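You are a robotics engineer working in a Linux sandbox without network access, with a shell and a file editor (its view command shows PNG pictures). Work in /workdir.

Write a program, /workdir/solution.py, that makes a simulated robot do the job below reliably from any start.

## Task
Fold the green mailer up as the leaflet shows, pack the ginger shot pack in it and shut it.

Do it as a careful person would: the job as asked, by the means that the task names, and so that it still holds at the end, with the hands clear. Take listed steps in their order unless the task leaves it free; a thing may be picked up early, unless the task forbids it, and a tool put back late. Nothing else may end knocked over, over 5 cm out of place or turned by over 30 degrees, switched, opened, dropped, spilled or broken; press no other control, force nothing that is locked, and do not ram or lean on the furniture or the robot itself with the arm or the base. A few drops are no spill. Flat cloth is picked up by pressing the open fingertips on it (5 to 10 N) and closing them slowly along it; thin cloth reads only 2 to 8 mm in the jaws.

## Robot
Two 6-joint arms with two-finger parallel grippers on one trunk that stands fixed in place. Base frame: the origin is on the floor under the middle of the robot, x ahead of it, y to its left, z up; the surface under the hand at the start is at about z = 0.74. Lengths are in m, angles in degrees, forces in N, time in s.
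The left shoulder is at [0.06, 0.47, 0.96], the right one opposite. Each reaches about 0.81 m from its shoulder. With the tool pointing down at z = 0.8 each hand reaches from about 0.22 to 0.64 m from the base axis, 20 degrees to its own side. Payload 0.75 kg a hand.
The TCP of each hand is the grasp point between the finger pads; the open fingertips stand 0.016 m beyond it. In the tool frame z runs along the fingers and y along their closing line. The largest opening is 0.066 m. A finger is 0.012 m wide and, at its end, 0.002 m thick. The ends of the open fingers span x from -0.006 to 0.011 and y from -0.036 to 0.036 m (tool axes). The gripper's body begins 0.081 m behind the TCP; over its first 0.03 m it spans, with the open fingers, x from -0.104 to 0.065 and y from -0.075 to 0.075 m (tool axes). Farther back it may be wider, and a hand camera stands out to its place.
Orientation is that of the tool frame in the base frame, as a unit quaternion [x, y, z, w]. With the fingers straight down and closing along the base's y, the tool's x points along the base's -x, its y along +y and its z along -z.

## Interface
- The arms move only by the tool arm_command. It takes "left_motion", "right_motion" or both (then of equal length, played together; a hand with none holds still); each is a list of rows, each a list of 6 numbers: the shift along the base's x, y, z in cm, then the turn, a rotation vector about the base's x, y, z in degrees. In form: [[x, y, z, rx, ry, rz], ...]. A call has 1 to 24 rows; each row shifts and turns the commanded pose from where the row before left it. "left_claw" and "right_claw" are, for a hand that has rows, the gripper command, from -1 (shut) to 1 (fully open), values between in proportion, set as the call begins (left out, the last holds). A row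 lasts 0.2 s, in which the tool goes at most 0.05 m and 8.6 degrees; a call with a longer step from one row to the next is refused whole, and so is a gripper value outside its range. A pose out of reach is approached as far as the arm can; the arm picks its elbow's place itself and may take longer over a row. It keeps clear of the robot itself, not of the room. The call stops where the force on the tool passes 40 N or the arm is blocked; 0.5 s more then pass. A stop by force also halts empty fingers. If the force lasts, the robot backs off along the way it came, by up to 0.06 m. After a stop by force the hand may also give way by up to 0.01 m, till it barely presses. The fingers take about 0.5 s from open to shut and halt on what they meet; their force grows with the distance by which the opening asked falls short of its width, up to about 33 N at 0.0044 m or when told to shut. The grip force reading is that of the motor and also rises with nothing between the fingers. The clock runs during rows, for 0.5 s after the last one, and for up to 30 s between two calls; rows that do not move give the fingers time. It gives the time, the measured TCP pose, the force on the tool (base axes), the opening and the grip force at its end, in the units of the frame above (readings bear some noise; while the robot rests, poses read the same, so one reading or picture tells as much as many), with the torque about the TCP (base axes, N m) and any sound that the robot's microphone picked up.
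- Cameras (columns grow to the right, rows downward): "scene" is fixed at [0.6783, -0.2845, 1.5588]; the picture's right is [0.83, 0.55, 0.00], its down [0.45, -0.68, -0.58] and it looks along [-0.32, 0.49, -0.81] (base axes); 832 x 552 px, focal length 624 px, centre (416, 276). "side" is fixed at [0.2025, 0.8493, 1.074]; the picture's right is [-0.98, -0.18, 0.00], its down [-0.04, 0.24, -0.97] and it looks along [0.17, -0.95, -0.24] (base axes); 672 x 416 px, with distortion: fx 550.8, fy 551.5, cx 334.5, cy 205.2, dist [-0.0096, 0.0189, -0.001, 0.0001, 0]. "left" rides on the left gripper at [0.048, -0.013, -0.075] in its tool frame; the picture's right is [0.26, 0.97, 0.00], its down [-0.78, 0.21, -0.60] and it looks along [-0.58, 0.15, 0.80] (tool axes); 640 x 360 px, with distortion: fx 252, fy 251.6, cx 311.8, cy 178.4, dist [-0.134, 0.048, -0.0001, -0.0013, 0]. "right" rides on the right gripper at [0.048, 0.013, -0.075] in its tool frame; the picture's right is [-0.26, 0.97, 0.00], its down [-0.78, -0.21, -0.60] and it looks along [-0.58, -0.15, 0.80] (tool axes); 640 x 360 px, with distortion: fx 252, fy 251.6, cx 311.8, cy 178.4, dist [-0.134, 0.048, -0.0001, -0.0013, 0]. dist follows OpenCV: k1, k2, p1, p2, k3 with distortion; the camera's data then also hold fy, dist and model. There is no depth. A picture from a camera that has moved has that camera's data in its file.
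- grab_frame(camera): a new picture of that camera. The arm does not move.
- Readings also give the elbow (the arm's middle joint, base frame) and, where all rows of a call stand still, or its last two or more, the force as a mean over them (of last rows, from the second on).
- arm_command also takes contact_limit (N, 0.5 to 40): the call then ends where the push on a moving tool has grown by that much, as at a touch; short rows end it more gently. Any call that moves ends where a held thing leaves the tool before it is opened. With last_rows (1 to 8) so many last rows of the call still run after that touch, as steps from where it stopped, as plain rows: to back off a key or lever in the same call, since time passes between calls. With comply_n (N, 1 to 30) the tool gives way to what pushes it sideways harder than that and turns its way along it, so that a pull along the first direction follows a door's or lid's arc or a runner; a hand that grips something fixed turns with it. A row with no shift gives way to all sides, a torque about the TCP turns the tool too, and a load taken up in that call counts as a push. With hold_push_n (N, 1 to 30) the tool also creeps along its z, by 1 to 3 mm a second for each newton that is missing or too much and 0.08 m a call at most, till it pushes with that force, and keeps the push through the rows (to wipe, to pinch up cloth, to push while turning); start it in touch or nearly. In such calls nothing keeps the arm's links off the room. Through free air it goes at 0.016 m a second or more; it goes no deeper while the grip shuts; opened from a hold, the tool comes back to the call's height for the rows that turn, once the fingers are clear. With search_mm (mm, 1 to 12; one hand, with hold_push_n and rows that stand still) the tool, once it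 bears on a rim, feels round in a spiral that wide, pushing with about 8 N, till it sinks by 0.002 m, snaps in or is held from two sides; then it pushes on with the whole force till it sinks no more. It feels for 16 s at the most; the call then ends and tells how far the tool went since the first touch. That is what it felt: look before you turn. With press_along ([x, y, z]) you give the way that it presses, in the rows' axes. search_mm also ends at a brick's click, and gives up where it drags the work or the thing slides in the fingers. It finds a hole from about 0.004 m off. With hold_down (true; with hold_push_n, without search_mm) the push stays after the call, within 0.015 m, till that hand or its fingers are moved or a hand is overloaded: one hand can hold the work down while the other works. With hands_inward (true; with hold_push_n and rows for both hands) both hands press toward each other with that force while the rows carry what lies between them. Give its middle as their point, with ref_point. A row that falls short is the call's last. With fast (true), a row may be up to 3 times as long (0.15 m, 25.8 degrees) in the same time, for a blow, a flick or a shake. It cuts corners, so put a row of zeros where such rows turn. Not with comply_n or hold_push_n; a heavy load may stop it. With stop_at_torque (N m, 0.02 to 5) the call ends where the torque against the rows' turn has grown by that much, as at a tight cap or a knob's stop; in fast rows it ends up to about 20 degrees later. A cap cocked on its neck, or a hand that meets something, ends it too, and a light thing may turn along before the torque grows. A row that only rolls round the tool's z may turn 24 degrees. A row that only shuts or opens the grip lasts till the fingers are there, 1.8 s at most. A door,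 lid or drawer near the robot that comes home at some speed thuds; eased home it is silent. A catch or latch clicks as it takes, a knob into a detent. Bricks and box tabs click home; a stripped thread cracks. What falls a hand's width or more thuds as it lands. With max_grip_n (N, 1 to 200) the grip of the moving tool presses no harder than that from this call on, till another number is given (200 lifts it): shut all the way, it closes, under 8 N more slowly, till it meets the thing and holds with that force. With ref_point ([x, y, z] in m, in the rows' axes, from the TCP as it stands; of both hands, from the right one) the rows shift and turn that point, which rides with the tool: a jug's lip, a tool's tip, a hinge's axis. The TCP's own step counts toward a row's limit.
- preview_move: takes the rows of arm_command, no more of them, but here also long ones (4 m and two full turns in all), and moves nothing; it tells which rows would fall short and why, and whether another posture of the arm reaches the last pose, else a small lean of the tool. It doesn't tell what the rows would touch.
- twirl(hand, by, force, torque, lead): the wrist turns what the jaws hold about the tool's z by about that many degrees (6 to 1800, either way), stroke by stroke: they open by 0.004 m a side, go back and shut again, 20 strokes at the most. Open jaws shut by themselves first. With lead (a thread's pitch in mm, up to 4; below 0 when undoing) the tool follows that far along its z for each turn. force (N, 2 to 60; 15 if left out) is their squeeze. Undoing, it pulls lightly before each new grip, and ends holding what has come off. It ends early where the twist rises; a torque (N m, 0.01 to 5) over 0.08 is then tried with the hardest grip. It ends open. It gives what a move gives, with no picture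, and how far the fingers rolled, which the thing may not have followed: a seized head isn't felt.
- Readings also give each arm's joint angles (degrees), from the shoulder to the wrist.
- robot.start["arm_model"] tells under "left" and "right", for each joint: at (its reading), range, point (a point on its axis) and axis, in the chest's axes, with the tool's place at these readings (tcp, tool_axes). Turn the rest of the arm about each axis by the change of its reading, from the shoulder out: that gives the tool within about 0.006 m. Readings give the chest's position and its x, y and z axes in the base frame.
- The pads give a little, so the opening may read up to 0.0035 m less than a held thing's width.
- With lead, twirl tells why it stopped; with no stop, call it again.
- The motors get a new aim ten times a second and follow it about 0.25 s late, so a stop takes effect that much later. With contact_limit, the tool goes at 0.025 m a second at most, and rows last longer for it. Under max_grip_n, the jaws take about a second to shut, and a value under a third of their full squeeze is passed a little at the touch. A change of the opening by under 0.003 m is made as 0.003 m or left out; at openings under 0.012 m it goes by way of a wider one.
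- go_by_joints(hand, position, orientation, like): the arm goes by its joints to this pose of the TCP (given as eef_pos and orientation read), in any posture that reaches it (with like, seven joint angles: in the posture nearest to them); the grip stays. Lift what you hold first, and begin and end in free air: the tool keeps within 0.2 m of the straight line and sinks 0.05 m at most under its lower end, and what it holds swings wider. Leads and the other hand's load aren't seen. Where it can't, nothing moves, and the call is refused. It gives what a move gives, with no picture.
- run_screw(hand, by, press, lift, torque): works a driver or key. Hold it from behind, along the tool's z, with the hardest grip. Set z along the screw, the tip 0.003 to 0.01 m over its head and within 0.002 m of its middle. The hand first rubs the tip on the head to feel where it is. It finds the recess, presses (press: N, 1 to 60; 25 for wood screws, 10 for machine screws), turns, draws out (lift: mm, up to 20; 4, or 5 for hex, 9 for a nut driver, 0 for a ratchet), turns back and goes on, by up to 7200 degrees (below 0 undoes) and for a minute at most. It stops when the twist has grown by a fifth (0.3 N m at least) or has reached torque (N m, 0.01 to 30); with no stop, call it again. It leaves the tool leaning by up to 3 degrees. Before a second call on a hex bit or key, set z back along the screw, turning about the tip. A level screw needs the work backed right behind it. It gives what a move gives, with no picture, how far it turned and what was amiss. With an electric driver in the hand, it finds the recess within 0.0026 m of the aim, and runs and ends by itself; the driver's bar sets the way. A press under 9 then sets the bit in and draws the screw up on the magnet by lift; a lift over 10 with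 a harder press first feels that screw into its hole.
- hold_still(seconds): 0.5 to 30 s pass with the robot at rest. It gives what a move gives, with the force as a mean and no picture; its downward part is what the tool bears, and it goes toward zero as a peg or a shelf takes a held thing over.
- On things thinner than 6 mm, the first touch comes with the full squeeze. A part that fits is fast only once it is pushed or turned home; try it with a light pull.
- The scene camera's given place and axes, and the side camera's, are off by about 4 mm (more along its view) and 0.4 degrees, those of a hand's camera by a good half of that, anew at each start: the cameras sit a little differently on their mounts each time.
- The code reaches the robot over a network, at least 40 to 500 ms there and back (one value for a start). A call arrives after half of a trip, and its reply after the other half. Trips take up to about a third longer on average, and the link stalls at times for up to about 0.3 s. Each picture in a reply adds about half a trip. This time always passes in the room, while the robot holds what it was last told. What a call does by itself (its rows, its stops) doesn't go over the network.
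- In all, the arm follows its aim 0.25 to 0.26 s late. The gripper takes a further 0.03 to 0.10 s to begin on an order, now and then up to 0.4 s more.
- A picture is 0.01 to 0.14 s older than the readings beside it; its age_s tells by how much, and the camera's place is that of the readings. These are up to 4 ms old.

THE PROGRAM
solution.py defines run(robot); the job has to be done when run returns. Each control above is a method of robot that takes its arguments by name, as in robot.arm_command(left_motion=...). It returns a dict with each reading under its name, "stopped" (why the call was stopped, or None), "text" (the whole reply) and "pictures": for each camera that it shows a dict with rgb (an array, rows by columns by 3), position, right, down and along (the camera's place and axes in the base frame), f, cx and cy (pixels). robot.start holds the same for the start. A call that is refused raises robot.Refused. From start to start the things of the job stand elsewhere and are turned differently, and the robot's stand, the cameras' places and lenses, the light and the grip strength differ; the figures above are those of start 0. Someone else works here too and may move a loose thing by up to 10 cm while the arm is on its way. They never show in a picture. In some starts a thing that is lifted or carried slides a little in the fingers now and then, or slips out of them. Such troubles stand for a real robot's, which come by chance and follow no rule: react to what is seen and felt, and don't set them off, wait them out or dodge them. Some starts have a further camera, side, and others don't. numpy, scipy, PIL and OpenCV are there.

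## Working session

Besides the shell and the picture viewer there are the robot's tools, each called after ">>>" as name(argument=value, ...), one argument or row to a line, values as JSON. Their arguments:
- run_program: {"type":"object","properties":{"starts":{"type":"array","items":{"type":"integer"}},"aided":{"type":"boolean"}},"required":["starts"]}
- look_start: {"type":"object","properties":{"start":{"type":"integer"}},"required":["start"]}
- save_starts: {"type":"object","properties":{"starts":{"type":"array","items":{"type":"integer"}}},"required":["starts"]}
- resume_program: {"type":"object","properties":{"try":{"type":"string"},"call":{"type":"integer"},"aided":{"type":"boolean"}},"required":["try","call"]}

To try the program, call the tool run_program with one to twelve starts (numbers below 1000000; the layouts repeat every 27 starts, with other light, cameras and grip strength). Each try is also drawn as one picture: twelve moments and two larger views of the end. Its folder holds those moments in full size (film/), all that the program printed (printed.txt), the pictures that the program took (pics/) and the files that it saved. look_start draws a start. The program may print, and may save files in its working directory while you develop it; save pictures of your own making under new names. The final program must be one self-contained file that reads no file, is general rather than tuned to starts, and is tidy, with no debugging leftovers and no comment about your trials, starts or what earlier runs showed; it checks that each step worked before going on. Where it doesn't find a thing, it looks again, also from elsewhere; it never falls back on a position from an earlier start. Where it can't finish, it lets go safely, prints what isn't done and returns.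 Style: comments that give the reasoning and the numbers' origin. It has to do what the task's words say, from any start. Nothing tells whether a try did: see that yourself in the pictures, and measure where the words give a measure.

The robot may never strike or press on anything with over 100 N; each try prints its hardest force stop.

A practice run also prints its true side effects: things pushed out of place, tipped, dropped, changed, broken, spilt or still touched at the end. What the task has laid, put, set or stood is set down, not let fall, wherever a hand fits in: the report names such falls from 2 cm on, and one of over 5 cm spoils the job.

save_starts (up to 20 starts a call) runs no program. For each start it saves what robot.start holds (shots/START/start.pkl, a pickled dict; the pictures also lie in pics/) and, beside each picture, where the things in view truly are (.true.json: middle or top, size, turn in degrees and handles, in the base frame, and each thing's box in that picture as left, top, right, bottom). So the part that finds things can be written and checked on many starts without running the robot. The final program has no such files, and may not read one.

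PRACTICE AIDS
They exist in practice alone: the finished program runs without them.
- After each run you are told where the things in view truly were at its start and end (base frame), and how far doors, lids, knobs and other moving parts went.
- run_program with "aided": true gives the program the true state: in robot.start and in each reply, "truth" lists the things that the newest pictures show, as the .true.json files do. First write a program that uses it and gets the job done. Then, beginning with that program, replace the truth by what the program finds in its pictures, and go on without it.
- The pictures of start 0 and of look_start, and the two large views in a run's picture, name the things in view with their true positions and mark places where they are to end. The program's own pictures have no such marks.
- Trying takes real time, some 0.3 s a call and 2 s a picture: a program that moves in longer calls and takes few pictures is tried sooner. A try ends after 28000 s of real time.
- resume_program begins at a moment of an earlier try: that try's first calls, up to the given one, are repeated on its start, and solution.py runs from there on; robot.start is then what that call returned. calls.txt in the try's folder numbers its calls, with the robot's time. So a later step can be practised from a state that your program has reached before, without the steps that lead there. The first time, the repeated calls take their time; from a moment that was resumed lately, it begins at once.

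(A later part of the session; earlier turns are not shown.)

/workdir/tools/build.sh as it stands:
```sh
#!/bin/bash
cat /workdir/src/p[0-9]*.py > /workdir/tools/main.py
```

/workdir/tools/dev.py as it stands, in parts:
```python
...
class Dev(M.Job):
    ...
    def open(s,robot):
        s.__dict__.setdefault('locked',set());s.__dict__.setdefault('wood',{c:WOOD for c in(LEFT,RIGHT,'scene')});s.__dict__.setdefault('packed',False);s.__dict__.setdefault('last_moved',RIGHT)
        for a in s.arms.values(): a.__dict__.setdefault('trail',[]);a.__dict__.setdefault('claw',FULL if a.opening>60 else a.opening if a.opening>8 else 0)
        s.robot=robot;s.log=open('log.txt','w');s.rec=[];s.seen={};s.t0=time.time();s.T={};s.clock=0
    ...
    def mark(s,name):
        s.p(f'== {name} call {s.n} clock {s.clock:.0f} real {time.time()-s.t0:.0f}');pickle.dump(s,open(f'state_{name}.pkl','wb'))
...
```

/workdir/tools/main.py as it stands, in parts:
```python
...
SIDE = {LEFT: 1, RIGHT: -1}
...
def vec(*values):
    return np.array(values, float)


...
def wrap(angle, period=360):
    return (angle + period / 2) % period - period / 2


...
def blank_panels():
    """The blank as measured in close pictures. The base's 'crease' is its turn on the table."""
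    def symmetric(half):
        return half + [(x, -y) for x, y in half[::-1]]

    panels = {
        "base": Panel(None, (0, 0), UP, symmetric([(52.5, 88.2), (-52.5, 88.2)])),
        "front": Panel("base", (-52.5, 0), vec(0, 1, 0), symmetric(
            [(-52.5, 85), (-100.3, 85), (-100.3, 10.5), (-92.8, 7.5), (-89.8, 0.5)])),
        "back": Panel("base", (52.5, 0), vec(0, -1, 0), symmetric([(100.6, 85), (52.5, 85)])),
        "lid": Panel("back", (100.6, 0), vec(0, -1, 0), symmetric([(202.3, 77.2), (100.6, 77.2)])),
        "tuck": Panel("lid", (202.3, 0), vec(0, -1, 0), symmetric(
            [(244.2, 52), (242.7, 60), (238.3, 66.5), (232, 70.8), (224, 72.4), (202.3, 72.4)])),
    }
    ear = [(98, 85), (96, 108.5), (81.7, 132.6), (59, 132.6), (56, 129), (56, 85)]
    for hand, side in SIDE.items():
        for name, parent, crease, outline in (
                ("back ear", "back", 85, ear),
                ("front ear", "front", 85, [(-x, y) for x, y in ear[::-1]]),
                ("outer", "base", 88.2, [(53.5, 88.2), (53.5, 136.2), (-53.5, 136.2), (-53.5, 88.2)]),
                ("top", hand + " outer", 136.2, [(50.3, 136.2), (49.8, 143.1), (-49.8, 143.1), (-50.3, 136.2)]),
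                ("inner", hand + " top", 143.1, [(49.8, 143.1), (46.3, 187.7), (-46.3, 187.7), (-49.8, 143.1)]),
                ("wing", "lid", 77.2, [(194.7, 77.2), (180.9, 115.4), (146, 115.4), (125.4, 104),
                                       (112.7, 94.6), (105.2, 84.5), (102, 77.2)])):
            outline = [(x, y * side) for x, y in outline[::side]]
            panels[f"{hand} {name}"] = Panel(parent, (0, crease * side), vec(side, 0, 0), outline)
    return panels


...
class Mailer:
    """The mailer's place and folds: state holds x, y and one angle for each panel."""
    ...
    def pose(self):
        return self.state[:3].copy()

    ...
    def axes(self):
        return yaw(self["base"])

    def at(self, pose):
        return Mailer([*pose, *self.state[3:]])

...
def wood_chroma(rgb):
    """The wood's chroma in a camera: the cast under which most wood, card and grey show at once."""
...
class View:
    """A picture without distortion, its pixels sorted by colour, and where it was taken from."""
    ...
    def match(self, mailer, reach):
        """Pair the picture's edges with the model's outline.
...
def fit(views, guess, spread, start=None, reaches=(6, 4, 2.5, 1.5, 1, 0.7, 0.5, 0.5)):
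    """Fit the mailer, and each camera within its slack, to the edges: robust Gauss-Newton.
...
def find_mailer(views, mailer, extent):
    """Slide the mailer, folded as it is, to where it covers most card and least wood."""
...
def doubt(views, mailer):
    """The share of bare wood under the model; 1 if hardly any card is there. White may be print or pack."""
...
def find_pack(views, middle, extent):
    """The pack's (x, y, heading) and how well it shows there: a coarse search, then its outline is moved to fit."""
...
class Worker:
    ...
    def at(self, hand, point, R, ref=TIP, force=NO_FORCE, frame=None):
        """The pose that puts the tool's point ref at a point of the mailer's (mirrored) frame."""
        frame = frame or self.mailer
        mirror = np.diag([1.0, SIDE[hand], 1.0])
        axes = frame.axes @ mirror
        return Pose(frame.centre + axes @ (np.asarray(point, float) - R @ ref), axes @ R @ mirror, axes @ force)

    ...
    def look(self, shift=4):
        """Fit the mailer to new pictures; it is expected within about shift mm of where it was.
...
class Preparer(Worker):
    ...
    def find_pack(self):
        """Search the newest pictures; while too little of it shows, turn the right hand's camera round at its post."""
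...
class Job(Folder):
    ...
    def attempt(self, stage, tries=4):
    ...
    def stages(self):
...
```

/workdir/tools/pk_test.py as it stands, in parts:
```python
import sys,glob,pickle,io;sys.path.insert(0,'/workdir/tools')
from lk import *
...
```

```bash
cd /workdir; ls runs/085_start410 runs/085_start410/film; ls runs/085_start410/pics | tail -40; tail -75 runs/085_start410/calls.txt | cut -c1-170
```

```text
runs/085_start410:
calls.txt
film
film.png
pics
printed.txt
solution.py

runs/085_start410/film:
00_0s.png
01_137s.png
02_290s.png
03_488s.png
04_636s.png
05_860s.png
06_942s.png
07_1122s.png
08_1183s.png
09_1256s.png
10_1292s.png
11_1328s.png
630_right.json
630_right.png
631_scene.json
631_scene.png
635_right.json
635_right.png
636_scene.json
636_scene.png
640_right.json
640_right.png
641_scene.json
641_scene.png
644_right.json
644_right.png
645_scene.json
645_scene.png
648_right.json
648_right.png
649_scene.json
649_scene.png
652_right.json
652_right.png
653_scene.json
653_scene.png
656_right.json
656_right.png
657_scene.json
657_scene.png
665_left.json
665_left.png
666_right.json
666_right.png
667_scene.json
667_scene.png
669_left.json
669_left.png
670_right.json
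670_right.png
671_scene.json
671_scene.png
565 1160.9 s grab_frame
566 1161.4 s grab_frame
567 1165.6 s arm_command
568 1173.0 s arm_command
569 1175.2 s arm_command
570 1177.0 s arm_command
571 1178.6 s arm_command
572 1180.6 s arm_command
573 1182.2 s arm_command
574 1182.5 s grab_frame
575 1183.0 s grab_frame
576 1183.5 s grab_frame
577 1186.8 s arm_command
578 1188.9 s arm_command
579 1190.1 s arm_command
580 1191.7 s arm_command
581 1196.1 s arm_command
582 1197.8 s arm_command
583 1199.2 s arm_command
584 1200.6 s arm_command
585 1202.6 s arm_command
586 1203.0 s grab_frame
587 1203.4 s grab_frame
588 1203.9 s grab_frame
589 1209.5 s arm_command
590 1209.8 s grab_frame
591 1210.2 s grab_frame
592 1213.3 s arm_command
593 1218.5 s arm_command
594 1218.9 s grab_frame
595 1219.4 s grab_frame
596 1224.0 s arm_command
597 1229.0 s arm_command
598 1232.4 s arm_command
599 1232.7 s grab_frame
600 1233.2 s grab_frame
601 1236.8 s arm_command
602 1240.3 s arm_command
603 1246.2 s arm_command
604 1246.5 s grab_frame
605 1247.0 s grab_frame
606 1251.4 s arm_command
607 1255.5 s arm_command
608 1255.9 s grab_frame
609 1256.4 s grab_frame
610 1258.6 s arm_command
611 1265.1 s arm_command
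612 1265.4 s grab_frame
613 1265.9 s grab_frame
614 1269.9 s arm_command
615 1278.4 s arm_command
616 1278.7 s grab_frame
617 1279.1 s grab_frame
618 1285.0 s arm_command
619 1291.2 s arm_command
620 1291.5 s grab_frame
621 1292.0 s grab_frame
622 1295.1 s arm_command
623 1301.1 s arm_command
624 1302.5 s arm_command
625 1304.1 s arm_command
626 1305.5 s arm_command
627 1308.2 s arm_command
628 1309.4 s arm_command
629 1309.7 s grab_frame
630 1310.1 s grab_frame
631 1310.6 s grab_frame
632 1316.2 s arm_command
633 1316.5 s grab_frame
634 1317.0 s grab_frame
635 1317.5 s grab_frame
636 1323.0 s arm_command
637 1324.4 s arm_command
638 1326.0 s arm_command
639 1327.4 s arm_command
```

View /workdir/runs/085_start410/film.png

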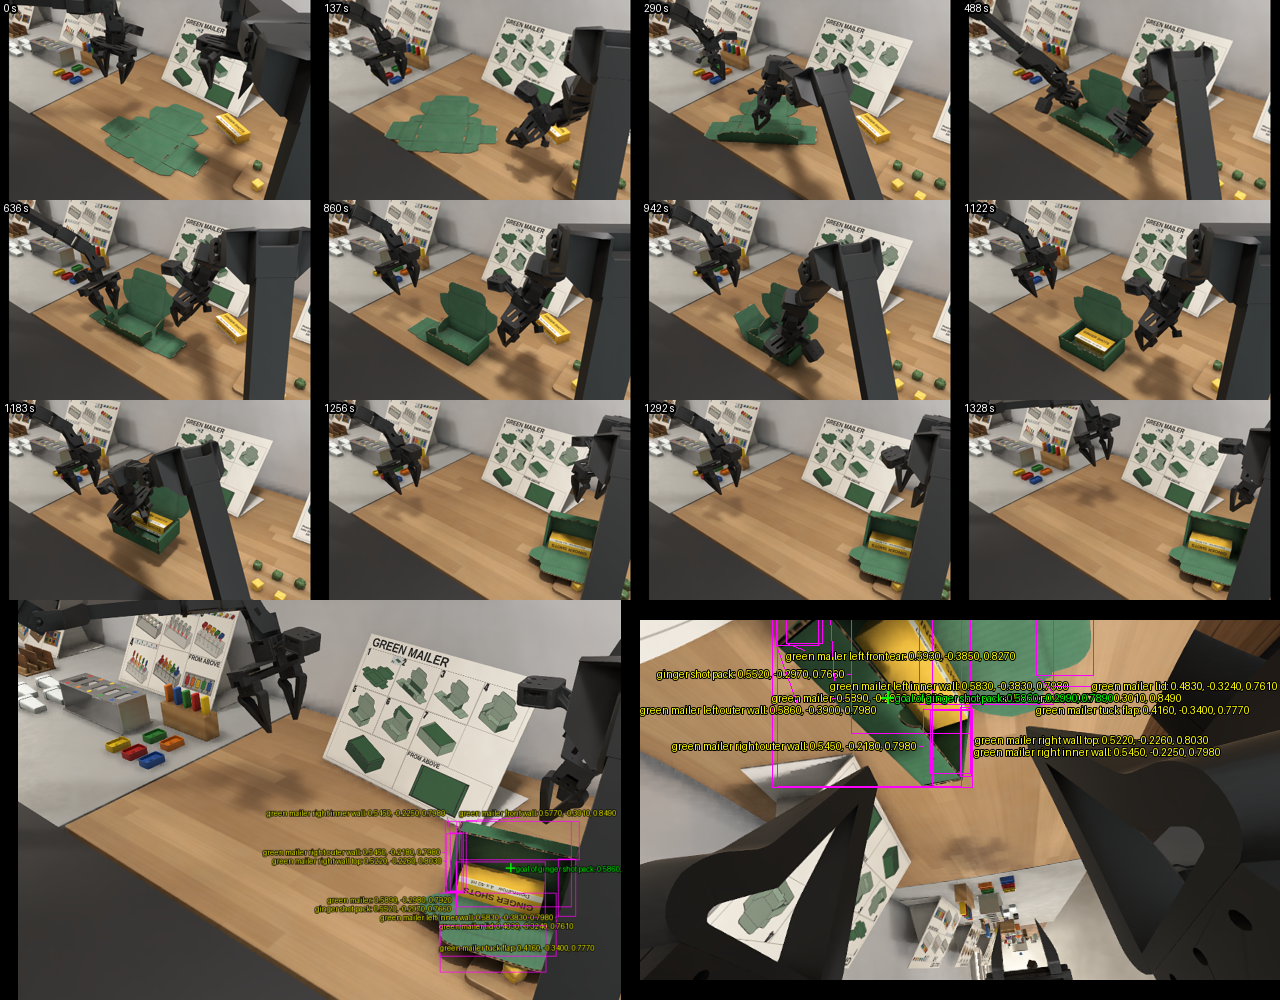

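```bash
cd /workdir; sed -n 505,590p runs/085_start410/calls.txt | awk '{printf "%s:%s:%s  ",$1,$2,substr($4,1,4)} END{print ""}'; ls runs/085_start410/pics/*.png | sed 's/.*\///' | awk -F_ '$1>=535 && $1<=625' | tr '\n' ' '; cat tools/pp.py
```

```text
505:1040.6:arm_  506:1042.6:arm_  507:1044.2:arm_  508:1046.2:arm_  509:1048.0:arm_  510:1048.3:grab  511:1048.8:grab  512:1049.2:grab  513:1053.4:arm_  514:1060.8:arm_  515:1062.8:arm_  516:1064.6:arm_  517:1066.2:arm_  518:1068.2:arm_  519:1069.8:arm_  520:1070.1:grab  521:1070.6:grab  522:1071.1:grab  523:1075.2:arm_  524:1083.1:arm_  525:1085.3:arm_  526:1087.2:arm_  527:1088.8:arm_  528:1090.8:arm_  529:1092.4:arm_  530:1092.7:grab  531:1093.2:grab  532:1093.7:grab  533:1097.9:arm_  534:1105.3:arm_  535:1108.3:arm_  536:1110.2:arm_  537:1111.8:arm_  538:1113.8:arm_  539:1117.0:arm_  540:1118.6:arm_  541:1120.6:arm_  542:1120.9:grab  543:1121.4:grab  544:1121.8:grab  545:1128.3:arm_  546:1130.8:arm_  547:1131.1:grab  548:1131.5:grab  549:1132.0:grab  550:1134.3:arm_  551:1135.9:arm_  552:1137.6:arm_  553:1138.8:arm_  554:1141.0:arm_  555:1143.2:arm_  556:1145.5:arm_  557:1151.1:arm_  558:1151.4:grab  559:1151.9:grab  560:1152.4:grab  561:1155.8:arm_  562:1157.4:arm_  563:1160.0:arm_  564:1160.4:grab  565:1160.9:grab  566:1161.4:grab  567:1165.6:arm_  568:1173.0:arm_  569:1175.2:arm_  570:1177.0:arm_  571:1178.6:arm_  572:1180.6:arm_  573:1182.2:arm_  574:1182.5:grab  575:1183.0:grab  576:1183.5:grab  577:1186.8:arm_  578:1188.9:arm_  579:1190.1:arm_  580:1191.7:arm_  581:1196.1:arm_  582:1197.8:arm_  583:1199.2:arm_  584:1200.6:arm_  585:1202.6:arm_  586:1203.0:grab  587:1203.4:grab  588:1203.9:grab  589:1209.5:arm_  590:1209.8:grab  
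535_right.png 546_left.png 547_right.png 548_scene.png 556_left.png 557_right.png 558_scene.png 566_left.png 567_right.png 568_scene.png 578_left.png 579_right.png 580_scene.png 583_left.png 584_right.png 585_scene.png 594_left.png 595_right.png 596_scene.png 600_left.png 601_right.png 602_scene.png 610_left.png 611_right.png 612_scene.png 622_left.png 623_right.png 624_scene.png import sys,cv2,numpy as np
d=sys.argv[1]; names=sys.argv[2:]
ims=[cv2.resize(cv2.imread(f'{d}/pics/{n}.png'),(640,360) if 'scene' not in n else (543,360)) for n in names]
ims=[np.pad(i,((0,0),(0,640-i.shape[1]),(0,0))) for i in ims]
if len(ims)%2: ims.append(ims[0]*0)
cv2.imwrite('/workdir/view/a.png',np.vstack([np.hstack(ims[i:i+2]) for i in range(0,len(ims),2)]))
```

```bash
cd /workdir; python3 tools/pp.py runs/085_start410 547_right 548_scene 557_right 567_right 579_right 580_scene 601_right 602_scene 611_right 612_scene
```

```text
(no output)
```

View /workdir/view/a.png

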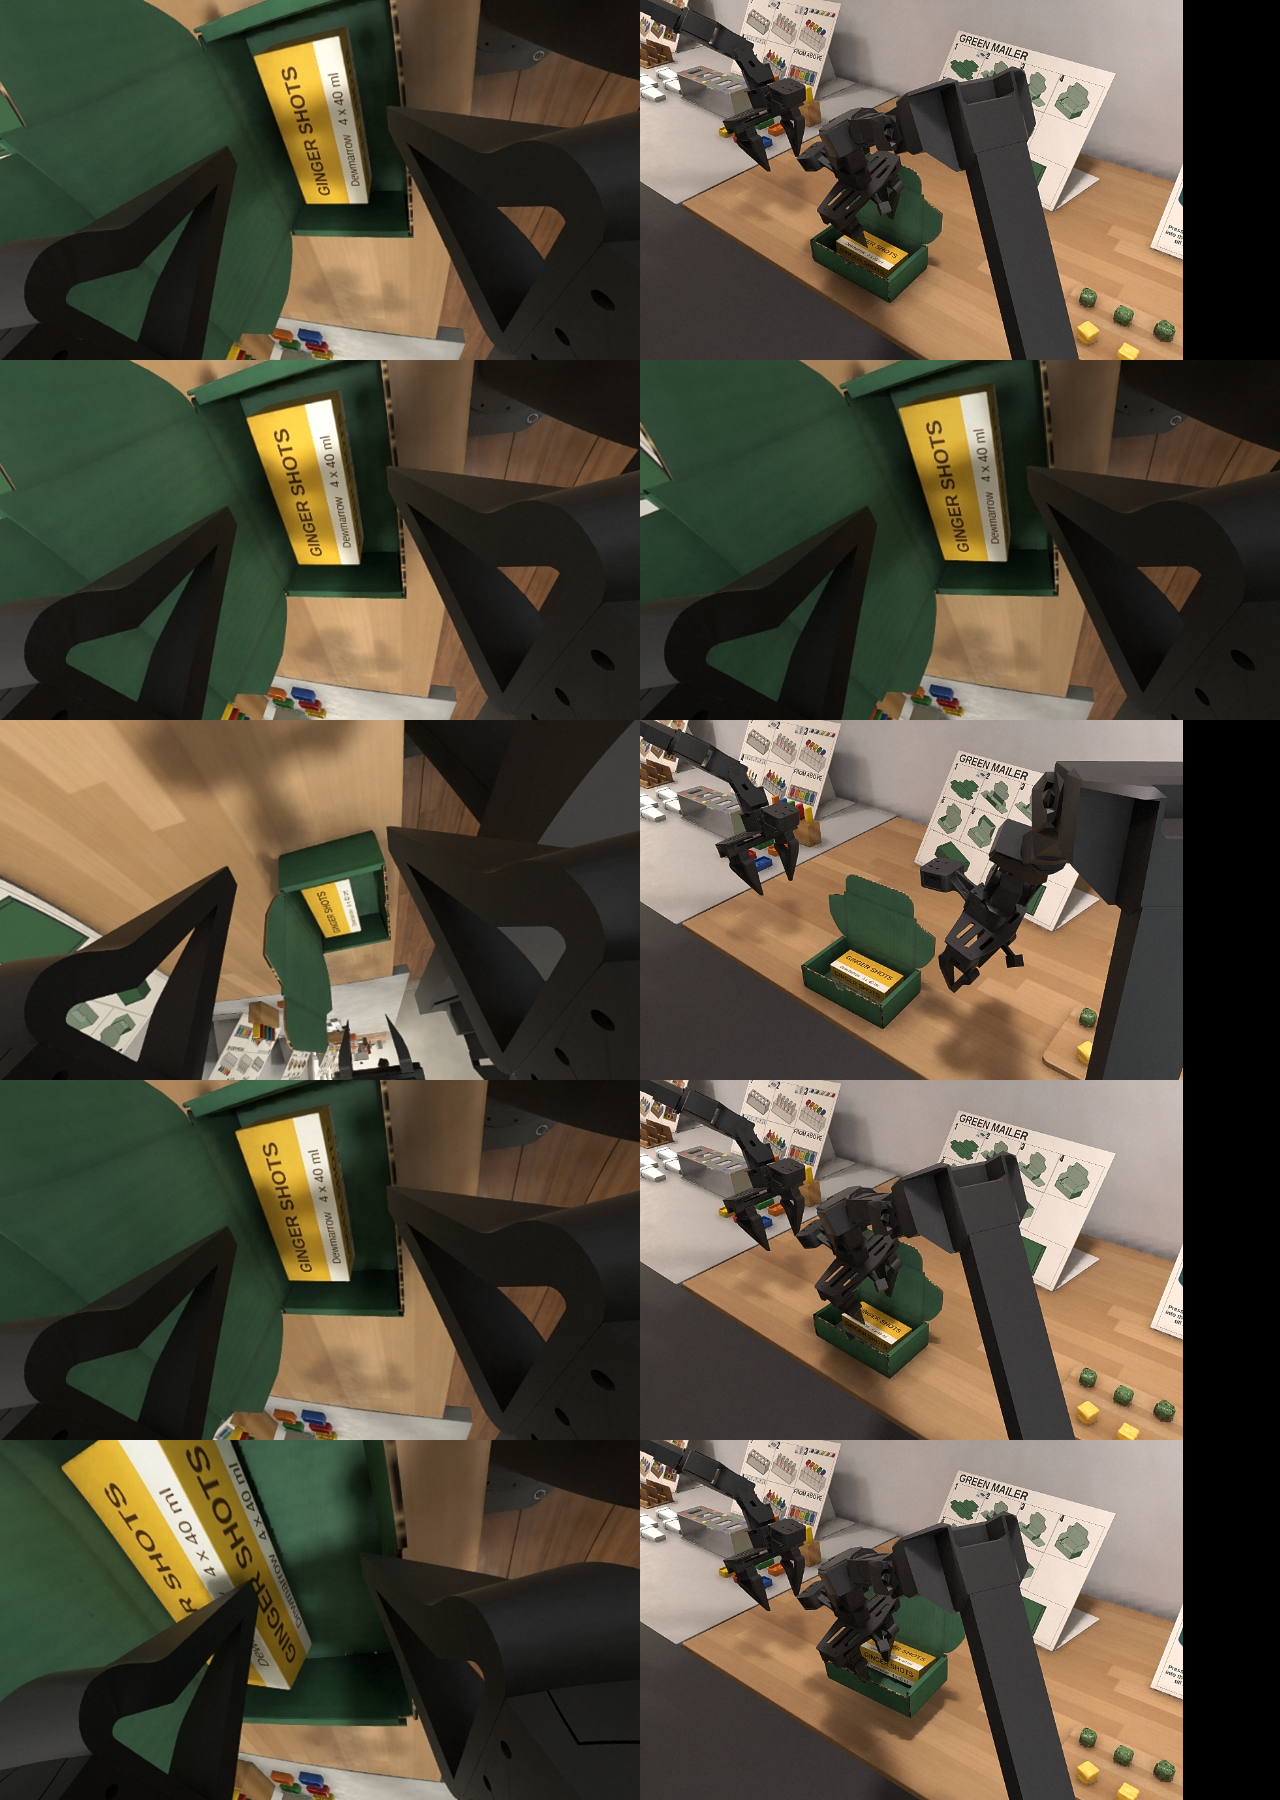

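```bash
cd /workdir; ls runs/085_start407/pics/*.png | sed 's/.*\///' | tail -62 | tr '\n' ' '; ls runs/085_start407/film
```

```text
148_right.png 149_scene.png 159_left.png 160_right.png 161_scene.png 177_left.png 178_right.png 179_scene.png 182_left.png 183_right.png 184_scene.png 189_left.png 190_right.png 191_scene.png 195_left.png 196_right.png 197_scene.png 207_left.png 208_right.png 209_scene.png 219_left.png 220_right.png 221_scene.png 233_left.png 234_right.png 235_scene.png 238_left.png 239_right.png 240_scene.png 244_left.png 245_right.png 246_scene.png 263_left.png 264_right.png 265_scene.png 268_left.png 269_right.png 270_scene.png 273_left.png 274_right.png 275_scene.png 289_left.png 290_right.png 291_scene.png 294_left.png 295_right.png 296_scene.png 309_left.png 310_right.png 311_scene.png 314_left.png 315_right.png 316_scene.png 329_left.png 330_right.png 331_scene.png 334_left.png 335_right.png 336_scene.png 349_left.png 350_right.png 351_scene.png 00_0s.png
01_47s.png
02_82s.png
03_117s.png
04_188s.png
05_258s.png
06_316s.png
07_368s.png
08_422s.png
09_458s.png
10_499s.png
11_562s.png
```

View /workdir/runs/085_start407/film.png

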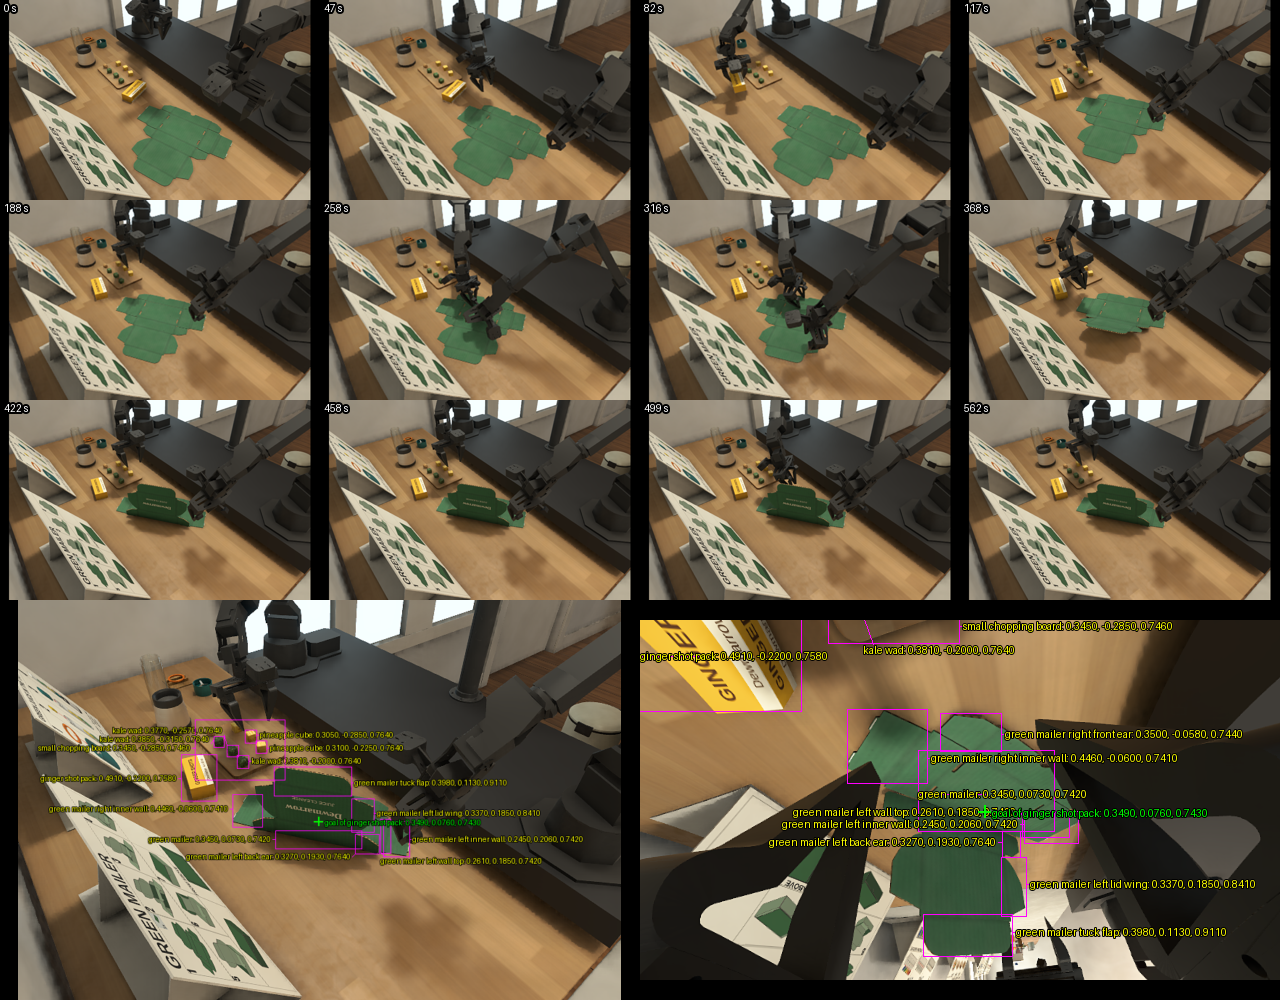

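```bash
cd /workdir; awk '$2>180 && $2<345 {printf "%s:%s:%s  ",$1,$2,substr($4,1,1)} END{print ""}' runs/085_start407/calls.txt; ls runs/085_start407/pics/*.png | sed 's/.*\///' | awk -F_ '$1>=85 && $1<=200' | tr '\n' ' '; cat runs/085_start407/pics/149_scene.json
```

```text
99:183.2:a  100:183.4:g  101:188.0:a  102:188.1:g  103:190.3:g  104:190.6:g  105:190.8:g  106:192.1:a  107:193.2:a  108:193.3:g  109:193.5:g  110:193.8:g  111:199.7:a  112:201.3:a  113:205.8:a  114:210.0:a  115:212.5:a  116:212.6:g  117:212.9:g  118:213.1:g  119:215.2:a  120:216.7:a  121:218.7:a  122:220.0:a  123:220.1:g  124:220.3:g  125:220.6:g  126:222.3:a  127:223.7:a  128:225.2:a  129:226.4:a  130:228.4:a  131:233.9:a  132:235.8:a  133:237.4:a  134:237.5:g  135:237.8:g  136:238.0:g  137:239.7:a  138:241.1:a  139:242.8:a  140:244.7:a  141:249.1:a  142:257.8:h  143:260.0:a  144:261.5:a  145:263.1:a  146:266.4:a  147:268.4:a  148:272.9:a  149:277.2:a  150:277.4:g  151:277.6:g  152:277.9:g  153:279.3:a  154:280.3:a  155:280.5:g  156:280.8:g  157:281.0:g  158:284.7:a  159:286.2:a  160:290.9:a  161:293.1:a  162:293.2:g  163:293.5:g  164:293.7:g  165:295.8:a  166:297.2:a  167:298.9:a  168:299.0:g  169:299.4:g  170:299.6:g  171:301.6:a  172:303.1:a  173:304.5:a  174:305.8:a  175:307.6:a  176:313.1:a  177:315.6:a  178:317.3:a  179:317.4:g  180:317.6:g  181:317.9:g  182:319.3:a  183:320.8:a  184:322.2:a  185:323.5:a  186:325.3:a  187:330.8:a  188:333.4:a  189:335.1:a  190:335.2:g  191:335.5:g  192:335.7:g  193:337.2:a  194:338.9:a  195:340.5:a  
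085_left.png 088_left.png 090_left.png 093_left.png 095_left.png 098_left.png 102_left.png 104_left.png 106_right.png 109_right.png 111_right.png 114_right.png 116_right.png 118_right.png 122_right.png 125_right.png 126_left.png 127_right.png 128_scene.png 131_left.png 132_right.png 133_scene.png 140_left.png 141_right.png 142_scene.png 147_left.png 148_right.png 149_scene.png 159_left.png 160_right.png 161_scene.png 177_left.png 178_right.png 179_scene.png 182_left.png 183_right.png 184_scene.png 189_left.png 190_right.png 191_scene.png 195_left.png 196_right.png 197_scene.png {"position": [0.7628, 0.6103, 1.4107], "right": [-0.7882, 0.6155, 0.0], "down": [0.4111, 0.5264, -0.7443], "along": [-0.4581, -0.5866, -0.6679], "f": 607.6, "cx": 416.0, "cy": 276.0, "age_s": 0.041}
```

```bash
cd /workdir; python3 tools/pp.py runs/085_start407 159_left 160_right 161_scene 179_scene 177_left 178_right 182_left 183_right
```

```text
(no output)
```

View /workdir/view/a.png

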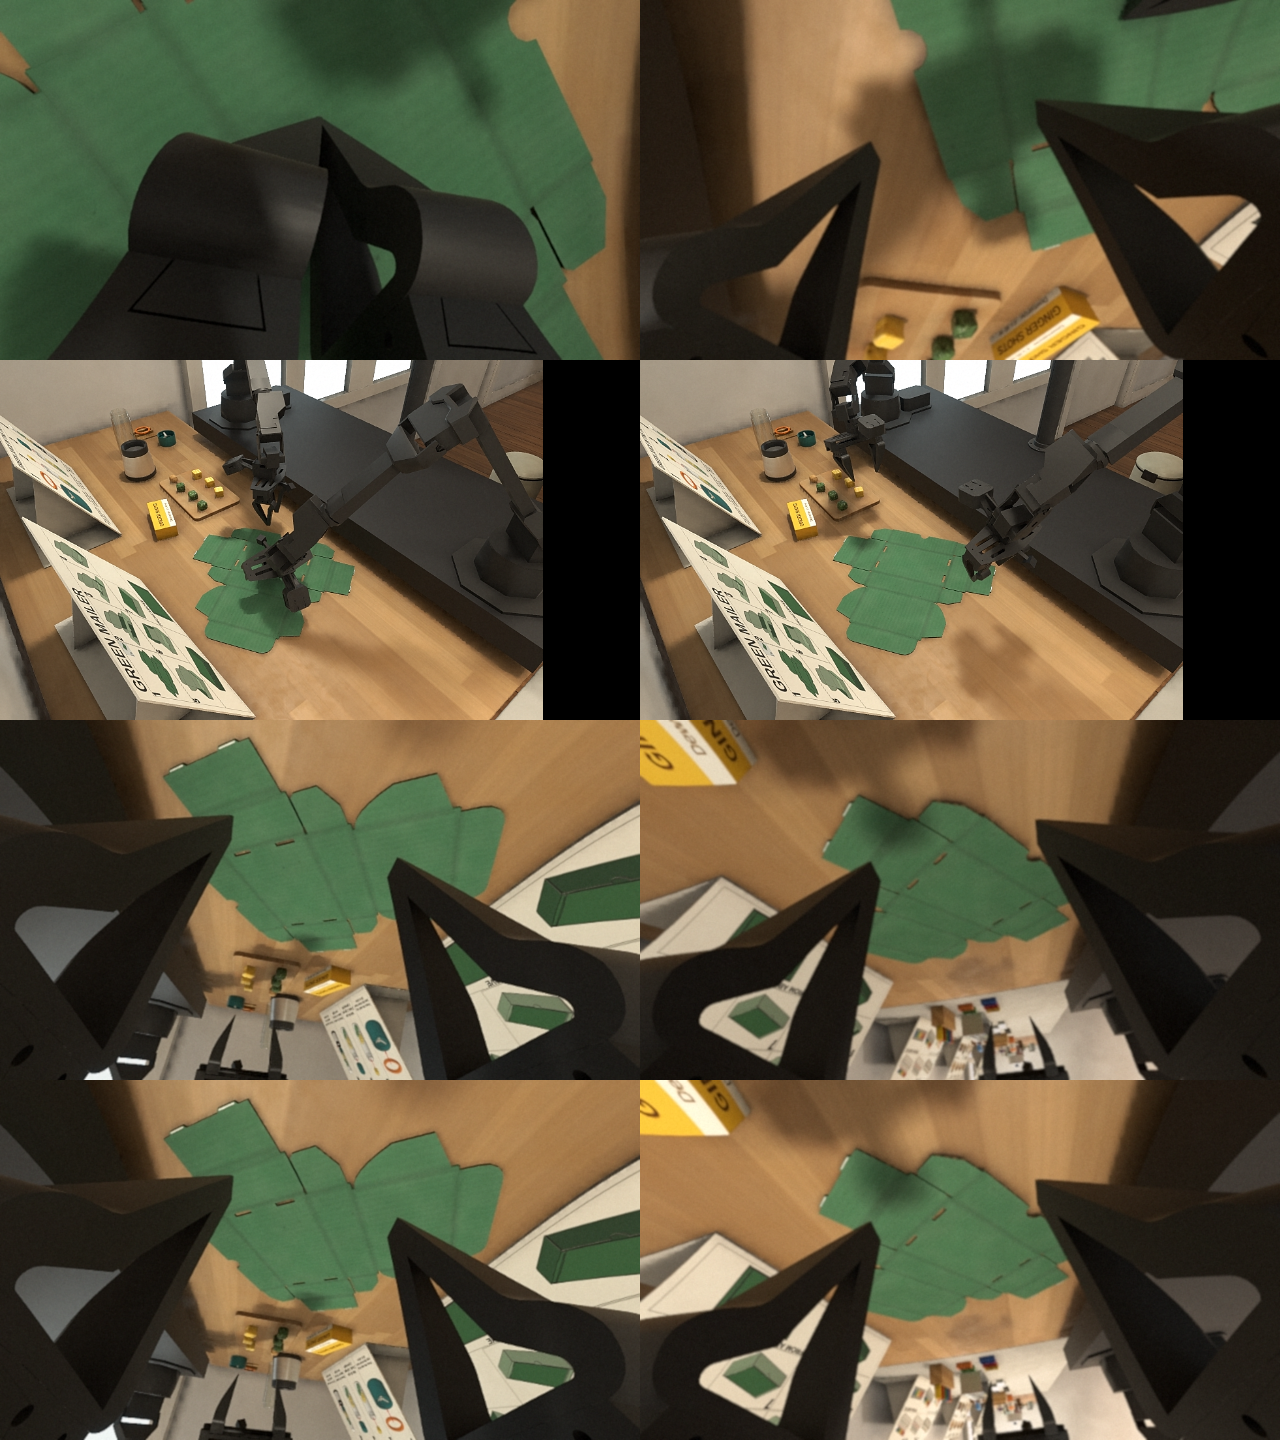

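```bash
cd /workdir; cat > solution.py <<'E'
def run(robot):
    for c in ('scene','right'):
        r=robot.grab_frame(camera=c)
        for t in r.get('truth') or []:
            if t['name'] in('green mailer','ginger shot pack','green mailer front wall'): print(c,{k:v for k,v in t.items() if k in('name','centre','yaw','tilt','now')})
E
cat > tools/o410.py <<'E'
import sys,json;sys.path.insert(0,'/workdir/tools')
from main import *
d='/workdir/runs/085_start410/pics/'
def load(n):
    p=json.load(open(d+n+'.json'));p['rgb']=cv2.imread(d+n+'.png')[...,::-1].copy();return p
import glob
first=sorted(glob.glob(d+'*_right.png'))[1].split('/')[-1][:-4];wood=wood_chroma(load(first)['rgb'])
box=Mailer().at((355,2,1))
for k,v in dict(front=89,back=89).items(): box[k]=v
for h in SIDE:
    for k,v in (("outer", 89.5), ("top", 90), ("inner", 89), ("front ear", 89.5), ("back ear", 89.5)): box[h+' '+k]=v
for n in('547','557','567','601'):
    v=View('right',load(n+'_right'),wood,None,());v.slack=np.repeat([20,0.1],3)
    m=find_mailer([v],box,(50,50,20))
    m,_=fit([v],m,np.r_[1e-3,1e-3,1e-3,np.full(16,1.5)],reaches=(15,10,7,5,3,2,1,.7,.5,.5))
    seen,shown=find_pack([v],m.pose[:2],(48,64))
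    print(n,'doubt %.3f'%doubt([v],m),len(v.match(m,.5)[0]),(vec(*(seen-m.pose)[:2],0)@m.axes-(0,2.5,0)).round(1),round(wrap(seen[2]-m['base']-90,180),1),round(shown,2),'cam',((v.position-m.centre)@m.axes).round(0))
E
python3 tools/o410.py
```

```text
547 doubt 0.019 296 [ 4.2 -2.3  0. ] -1.5 0.67 cam [-53. -82. 185.]
557 doubt 0.017 306 [ 3.7 -4.3  0. ] -2.7 0.68 cam [-60. -79. 188.]
567 doubt 0.012 139 [-47.9   3.    0. ] -28.3 0.61 cam [-154.  -52.  157.]
601 doubt 0.005 299 [ 9.5 -4.9  0. ] -3.3 0.68 cam [-61. -75. 188.]
```

>>> resume_program(
  try="085_start407",
  call=133,
  aided=true,
)

```text
start 407: the program ran to its end; ended at 238 s after 2 calls; force stops 0; side effects: gift is still touched; picture: runs/086_start407/film.png
truly, at the start (base frame, m): green mailer middle [0.34, 0.206, 0.741], turned -69.0 degrees; ginger shot pack middle [0.368, -0.099, 0.758], turned -158.0 degrees; green mailer inside top [0.344, 0.208, 0.743], turned -69.0 degrees; green mailer left back ear middle [0.372, 0.334, 0.741], turned to 0.0 degrees (shut 90.0, open 0.0); green mailer left lid wing middle [0.449, 0.348, 0.741], turned to 0.0 degrees (shut 90.0, open 0.0); green mailer left inner wall middle [0.281, 0.362, 0.741], turned to 0.0 degrees (shut 90.0, open 0.0); green mailer left wall top middle [0.29, 0.337, 0.741], turned to 0.0 degrees (shut 90.0, open 0.0); green mailer left outer wall middle [0.3, 0.312, 0.741], turned to -0.0 degrees (shut 90.0, open 0.0); green mailer right front ear middle [0.307, 0.079, 0.741], turned to -0.0 degrees (shut 90.0, open 0.0); green mailer back wall middle [0.412, 0.233, 0.741], turned to -0.0 degrees (shut 90.0, open 0.0); green mailer right inner wall middle [0.399, 0.05, 0.741], turned to 0.0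 degrees (shut 90.0, open 0.0); green mailer lid middle [0.482, 0.26, 0.741], turned to -0.0 degrees (shut 90.0, open 0.0); green mailer right wall top middle [0.389, 0.076, 0.741], turned to 0.0 degrees (shut 90.0, open 0.0); pineapple cube middle [0.31, -0.225, 0.764], turned -111.0 degrees; kale wad middle [0.381, -0.2, 0.764], turned -85.0 degrees; green mailer left front ear middle [0.232, 0.28, 0.741], turned to -0.0 degrees (shut 90.0, open 0.0)
truly, at the end (base frame, m): green mailer middle [0.351, 0.078, 0.741], turned -56.0 degrees; ginger shot pack middle [0.491, -0.22, 0.758], turned -105.0 degrees; green mailer inside top [0.354, 0.08, 0.743], turned -56.0 degrees; green mailer back wall middle [0.414, 0.121, 0.742], turned to 0.1 degrees (shut 90.0, open 0.0); green mailer front wall middle [0.288, 0.035, 0.743], turned to 4.1 degrees (shut 90.0, open 0.0); green mailer right front ear middle [0.349, -0.053, 0.743], turned to 0.0 degrees (shut 90.0, open 0.0); green mailer right back ear middle [0.473, 0.031, 0.742], turned to 0.0 degrees (shut 90.0, open 0.0); green mailer right outer wall middle [0.414, -0.015, 0.742], turned to 0.0 degrees (shut 90.0, open 0.0); green mailer left back ear middle [0.353, 0.209, 0.742], turned to 0.1 degrees (shut 90.0, open 0.0); green mailer lid middle [0.476, 0.163, 0.742], turned to -0.0 degrees (shut 90.0, open 0.0); green mailer left outer wall middle [0.288, 0.171, 0.742], turned to 0.0 degrees (shut 90.0, open 0.0); green mailer right wall top middle [0.429, -0.038, 0.742], turned to 0.2 degrees (shut 90.0, open 0.0); green mailer left wall top middle [0.272, 0.194, 0.742], turned to 0.3 degrees (shut 90.0, open 0.0); green mailer right lid wing middle [0.53, 0.085, 0.742], turned to 0.0 degrees (shut 90.0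, open 0.0); green mailer left lid wing middle [0.424, 0.241, 0.742], turned to 0.0 degrees (shut 90.0, open 0.0); green mailer left front ear middle [0.228, 0.125, 0.743], turned to 0.0 degrees (shut 90.0, open 0.0)
truly, parts that move: green mailer left back ear turns from 90 (shut) to 0 (open) degrees: 0 at the start, 0 to 0.1 on the way, 0.1 at the end; green mailer left lid wing turns from 90 (shut) to 0 (open) degrees: 0 at the start, 0 to 0 on the way, 0 at the end; green mailer left inner wall turns from 90 (shut) to 0 (open) degrees: 0 at the start, 0 to 0 on the way, -0 at the end; green mailer left wall top turns from 90 (shut) to 0 (open) degrees: 0 at the start, 0 to 0.3 on the way, 0.3 at the end; green mailer left outer wall turns from 90 (shut) to 0 (open) degrees: -0 at the start, -0 to -0 on the way, 0 at the end; green mailer right front ear turns from 90 (shut) to 0 (open) degrees: -0 at the start, -0 to -0 on the way, 0 at the end; green mailer back wall turns from 90 (shut) to 0 (open) degrees: -0 at the start, -0 to 0.1 on the way, 0.1 at the end; green mailer right inner wall turns from 90 (shut) to 0 (open) degrees: 0 at the start, 0 to 0 on the way, -0 at the end
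scene {'name': 'green mailer', 'centre': [0.351, 0.078, 0.741], 'yaw': -56.0, 'tilt': 0}
scene {'name': 'ginger shot pack', 'centre': [0.491, -0.22, 0.758], 'yaw': -105.0, 'tilt': 0}
scene {'name': 'green mailer front wall', 'centre': [0.288, 0.035, 0.743], 'now': 4.1}
right {'name': 'green mailer', 'centre': [0.351, 0.078, 0.741], 'yaw': -56.0, 'tilt': 0}
right {'name': 'ginger shot pack', 'centre': [0.491, -0.22, 0.758], 'yaw': -105.0, 'tilt': 0}
right {'name': 'green mailer front wall', 'centre': [0.288, 0.035, 0.743], 'now': 4.1}
```

```bash
cd /workdir; cp tools/final_085.py solution.py; echo FRONT; grep -h "raise_edge" runs/08[0-4]*/log.txt | grep "^L" | grep -o " front=[0-9-]*/[0-9-]*" | sort | uniq -c | sort -k2 -V | awk '{printf "%s(%s) ",$2,$1}'; echo; echo BACK; grep -h "raise_edge" runs/08[0-4]*/log.txt | grep "^L" | grep -o " back=[0-9-]*/[0-9-]*" | sort | uniq -c | sort -k2 -V | awk '{printf "%s(%s) ",$2,$1}'; echo; for f in runs/08[34]*/log.txt; do echo -n "$(echo $f | cut -c6-17) "; awk '/^== 8/{p=1} /^== 9/{p=0} p&&/^L .*put_pack_in/{n++} END{printf "%d looks; ",n}' $f; done; echo; ls -d runs/07[4-9]* runs/08[0-2]* | cut -c6-8 | uniq -c
```

```text
FRONT
front=0/0(1) front=1/0(1) front=2/2(1) front=3/3(1) front=4/4(2) front=7/7(2) front=8/8(3) front=8/9(1) front=9/8(2) front=9/9(3) front=9/10(1) front=10/10(2) front=11/10(2) front=11/11(2) front=12/11(1) front=12/12(2) front=16/16(1) front=18/17(1) front=19/18(1) 
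BACK
back=0/0(2) back=1/0(5) back=1/2(2) back=2/2(5) back=2/3(3) back=2/4(1) back=3/4(2) back=6/8(6) back=7/8(9) back=7/9(6) back=8/9(3) back=-0/0(1) 
083_start166 1 looks; 083_start172 1 looks; 083_start211 2 looks; 083_start219 1 looks; 083_start227 1 looks; 083_start235 1 looks; 083_start239 1 looks; 083_start240 1 looks; 083_start245 3 looks; 083_start252 1 looks; 083_start258 2 looks; 083_start268 1 looks; 084_start297 1 looks; 084_start298 1 looks; 084_start299 1 looks; 084_start301 1 looks; 084_start302 1 looks; 084_start303 1 looks; 084_start304 1 looks; 084_start305 1 looks; 084_start309 1 looks; 084_start310 1 looks; 084_start316 1 looks; 084_start322 1 looks; 
      6 074
      1 075
      1 076
     12 077
      2 082
```

```bash
cd /workdir; awk '/^== 8/{p=1} /^== 9/{p=0} p' runs/083_start245/log.txt | grep -v "^\." | grep -E "put_pack_in|set_down|release_pack|SHOWN|TROUBLE" | cut -c1-150 | tail -32; echo; for f in runs/08[34]*/log.txt; do awk -v n=$(echo $f | cut -c15-17) '/^== 8/{p=1} /^== 9/{p=0} p&&/^L/{if($3~/put_pack_in/&&!d){d=1; print n, prev, "->", $4, last}; prev=$4} p&&match($0,/pack\([^)]*\)/){last=substr($0,RSTART,RLENGTH)}' $f; done
```

```text
  SHOWN 547 bring:1896 0.34
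  SHOWN 551 take_pack:1091 0.69
  554 put_pack_in:1704 r(134,231,42) e(-1,-1,-3) w53/8 | -1,-1,0 pack(131,-232,40,-46,t0) inhand(2,1,2)
  556 put_pack_in:1705 r(-11,2,87) e(-1,1,-5) w53/8 | -1,-1,0 pack(-10,-2,85,-1,t14) inhand(1,-0,2)
  557 put_pack_in:1707 r(-5,-1,40) e(0,-1,-4) w53/8 | -1,-1,0 pack(-3,-0,39,-1,t15) inhand(2,-0,2)
  558 set_down:1693 r(-3,3,29) e(0,1,-2) w53/8 | -2,-1,0 pack(-1,-3,27,-1,t15) inhand(1,0,2)
  559 release_pack:1183 r(-0,3,29) e(3,1,-2) w61/0 | -2,-1,0 lid=-1 pack(4,-3,21,-0,t0) inhand(1,1,8)
L 564 put_pack_in:1713 353,2,0 err -0.8,-0.0,0.1 doubt 0.015 Ltop=90/84 Linner=89/95 Rtop=90/94 Rinner=89/86
  SHOWN 565 put_pack_in:1724 0.64
  565 put_pack_in:1724 r(2,3,33) e(1,-1,2) w66/0 | -1,-0,0
  567 put_pack_in:1727 r(-6,0,38) e(-2,2,-4) w56/8 | -1,1,-0 pack(-5,-1,28,-0,t1) inhand(-0,3,9)
  568 set_down:1693 r(-4,-4,31) e(-1,-1,-0) w56/9 | -2,1,-0 pack(-2,4,21,-0,t0) inhand(-0,3,9)
  569 release_pack:1183 r(-3,-5,30) e(0,-1,-1) w61/0 | -5,0,-1
L 574 put_pack_in:1713 349,1,-0 err -1.5,0.6,-0.1 doubt 0.015 Ltop=90/84 Linner=89/95 Rtop=90/94 Rinner=89/86
  SHOWN 575 put_pack_in:1724 0.63
  575 put_pack_in:1724 r(1,-4,32) e(0,0,1) w66/0 | -1,0,-0
  576 put_pack_in:1725 r(2,-5,30) e(1,-1,-1) w56/8 | -1,1,-0 pack(3,4,21,-0,t0) inhand(-1,2,9)
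  577 put_pack_in:1727 r(-5,1,38) e(-1,2,-4) w56/8 | -1,0,-0 pack(-4,-1,29,1,t0) inhand(-1,3,9)
  578 set_down:1693 r(-3,-1,30) e(-0,1,-1) w56/8 | -1,0,-0 pack(-2,1,21,1,t0) inhand(-0,3,9)
L 584 put_pack_in:1713 348,1,-0 err -1.4,0.2,-0.1 doubt 0.015 Ltop=90/84 Linner=89/95 Rtop=90/94 Rinner=89/86
  SHOWN 585 put_pack_in:1729 0.64

166  -> 352,5,1 pack(5,0,21,-0,t0)
172  -> 356,-1,-0 pack(5,-1,21,-0,t0)
211  -> 353,-0,1 pack(3,-2,21,-1,t0)
219  -> 353,-3,1 pack(2,1,21,-1,t0)
227 355,2,1 -> 353,0,1 pack(0,0,21,-2,t0)
235 355,2,1 -> 354,0,2 pack(0,1,21,-0,t0)
239  -> 352,-1,1 pack(3,0,21,0,t0)
240 356,4,1 -> 352,2,2 pack(5,1,21,-1,t0)
245  -> 353,2,0 pack(4,-3,21,-0,t0)
252  -> 354,2,0 pack(7,1,21,-2,t0)
258  -> 350,3,2 pack(3,1,21,-1,t0)
268  -> 356,-0,0 pack(6,0,21,-1,t0)
297  -> 358,0,0 pack(4,-1,21,0,t0)
298 358,0,0 -> 352,-1,1 pack(4,0,21,-0,t0)
299  -> 355,0,2 pack(4,2,21,-1,t0)
301  -> 353,-1,1 pack(2,0,21,-0,t0)
302  -> 354,-0,0 pack(7,-2,21,0,t0)
303  -> 351,-2,2 pack(1,2,21,-1,t0)
304  -> 357,3,0 pack(4,0,21,-1,t0)
305  -> 353,4,0 pack(4,-0,21,-1,t0)
309  -> 352,2,1 pack(4,-1,21,-1,t0)
310  -> 350,3,1 pack(4,-1,21,-2,t0)
316  -> 349,-3,0 pack(5,-1,21,-1,t0)
322  -> 350,-1,0 pack(3,2,21,-2,t0)
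```

```bash
cd /workdir; cat tools/exps.sh; for s in 297 302 305 310 322 304; do echo $s $(grep "^== 8 " runs/084_start$s/log.txt) $(grep "^== 9 " runs/084_start$s/log.txt) $(grep "^== end" runs/084_start$s/log.txt | tail -1); done
```

```text
#!/bin/bash
# exps.sh run:state run:state ... <<< "body using j"
/workdir/tools/build.sh
L=""; for x in "$@"; do d=$(ls -d /workdir/runs/${x%%:*} | tail -1); L="$L'$d/state_${x##*:}.pkl',"; done
{ echo "import sys; sys.path.insert(0,'/workdir/tools')"; echo "from dev import *"; echo "def body(j):"; sed 's/^/    /'; echo "def run(robot): run_any(robot,[$L],body)"; } > /workdir/solution.py
297 == 8 call 507 clock 912 real 1889 == 9 call 531 clock 952 real 1948 == end call 619 clock 1103 real 2296
302 == 8 call 512 clock 960 real 1990 == 9 call 536 clock 998 real 2055 == end call 624 clock 1157 real 2385
305 == 8 call 622 clock 1180 real 2315 == 9 call 646 clock 1221 real 2362 == end call 734 clock 1382 real 2645
310 == 8 call 536 clock 991 real 1971 == 9 call 560 clock 1031 real 2036 == end call 648 clock 1188 real 2347
322 == 8 call 532 clock 1012 real 2038 == 9 call 555 clock 1047 real 2102 == end call 643 clock 1208 real 2401
304 == 8 call 537 clock 1048 real 2107 == 9 call 561 clock 1092 real 2170 == end call 649 clock 1256 real 2445
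```

```bash
cd /workdir; tools/exps.sh 084_start297:8 084_start302:8 084_start310:8 084_start322:8 <<'E'
off={507:6,512:-8,536:8,532:-11}[j.n];j.p('OFFSET',off)
j.look(shift=8)
tp=Dev.take_pack
def take(s):
    R,b=tp(s);real=M.find_pack
    def fake(v,mid,ext):
        seen,shown=real(v,mid,ext);s.p('SEEN',f1(vec(*(seen-s.mailer.pose)[:2],0)@s.mailer.axes-(0,2.5,0)),round(wrap(seen[2]-s.mailer['base']-90,180),1))
        return vec(*(s.mailer.centre+s.mailer.axes@vec(0,2.5,0))[:2],s.mailer['base']+90),0.7
    M.find_pack=fake;return R,b+off
Dev.take_pack=take
for i,st in enumerate(j.stages()):
    if i>=8: j.stage=st[0];j.mark(i);j.attempt(st,tries=2)
j.mark('end')
E
cat solution.py | head -8
```

```text
import sys; sys.path.insert(0,'/workdir/tools')
from dev import *
def body(j):
    off={507:6,512:-8,536:8,532:-11}[j.n];j.p('OFFSET',off)
    j.look(shift=8)
    tp=Dev.take_pack
    def take(s):
        R,b=tp(s);real=M.find_pack
```

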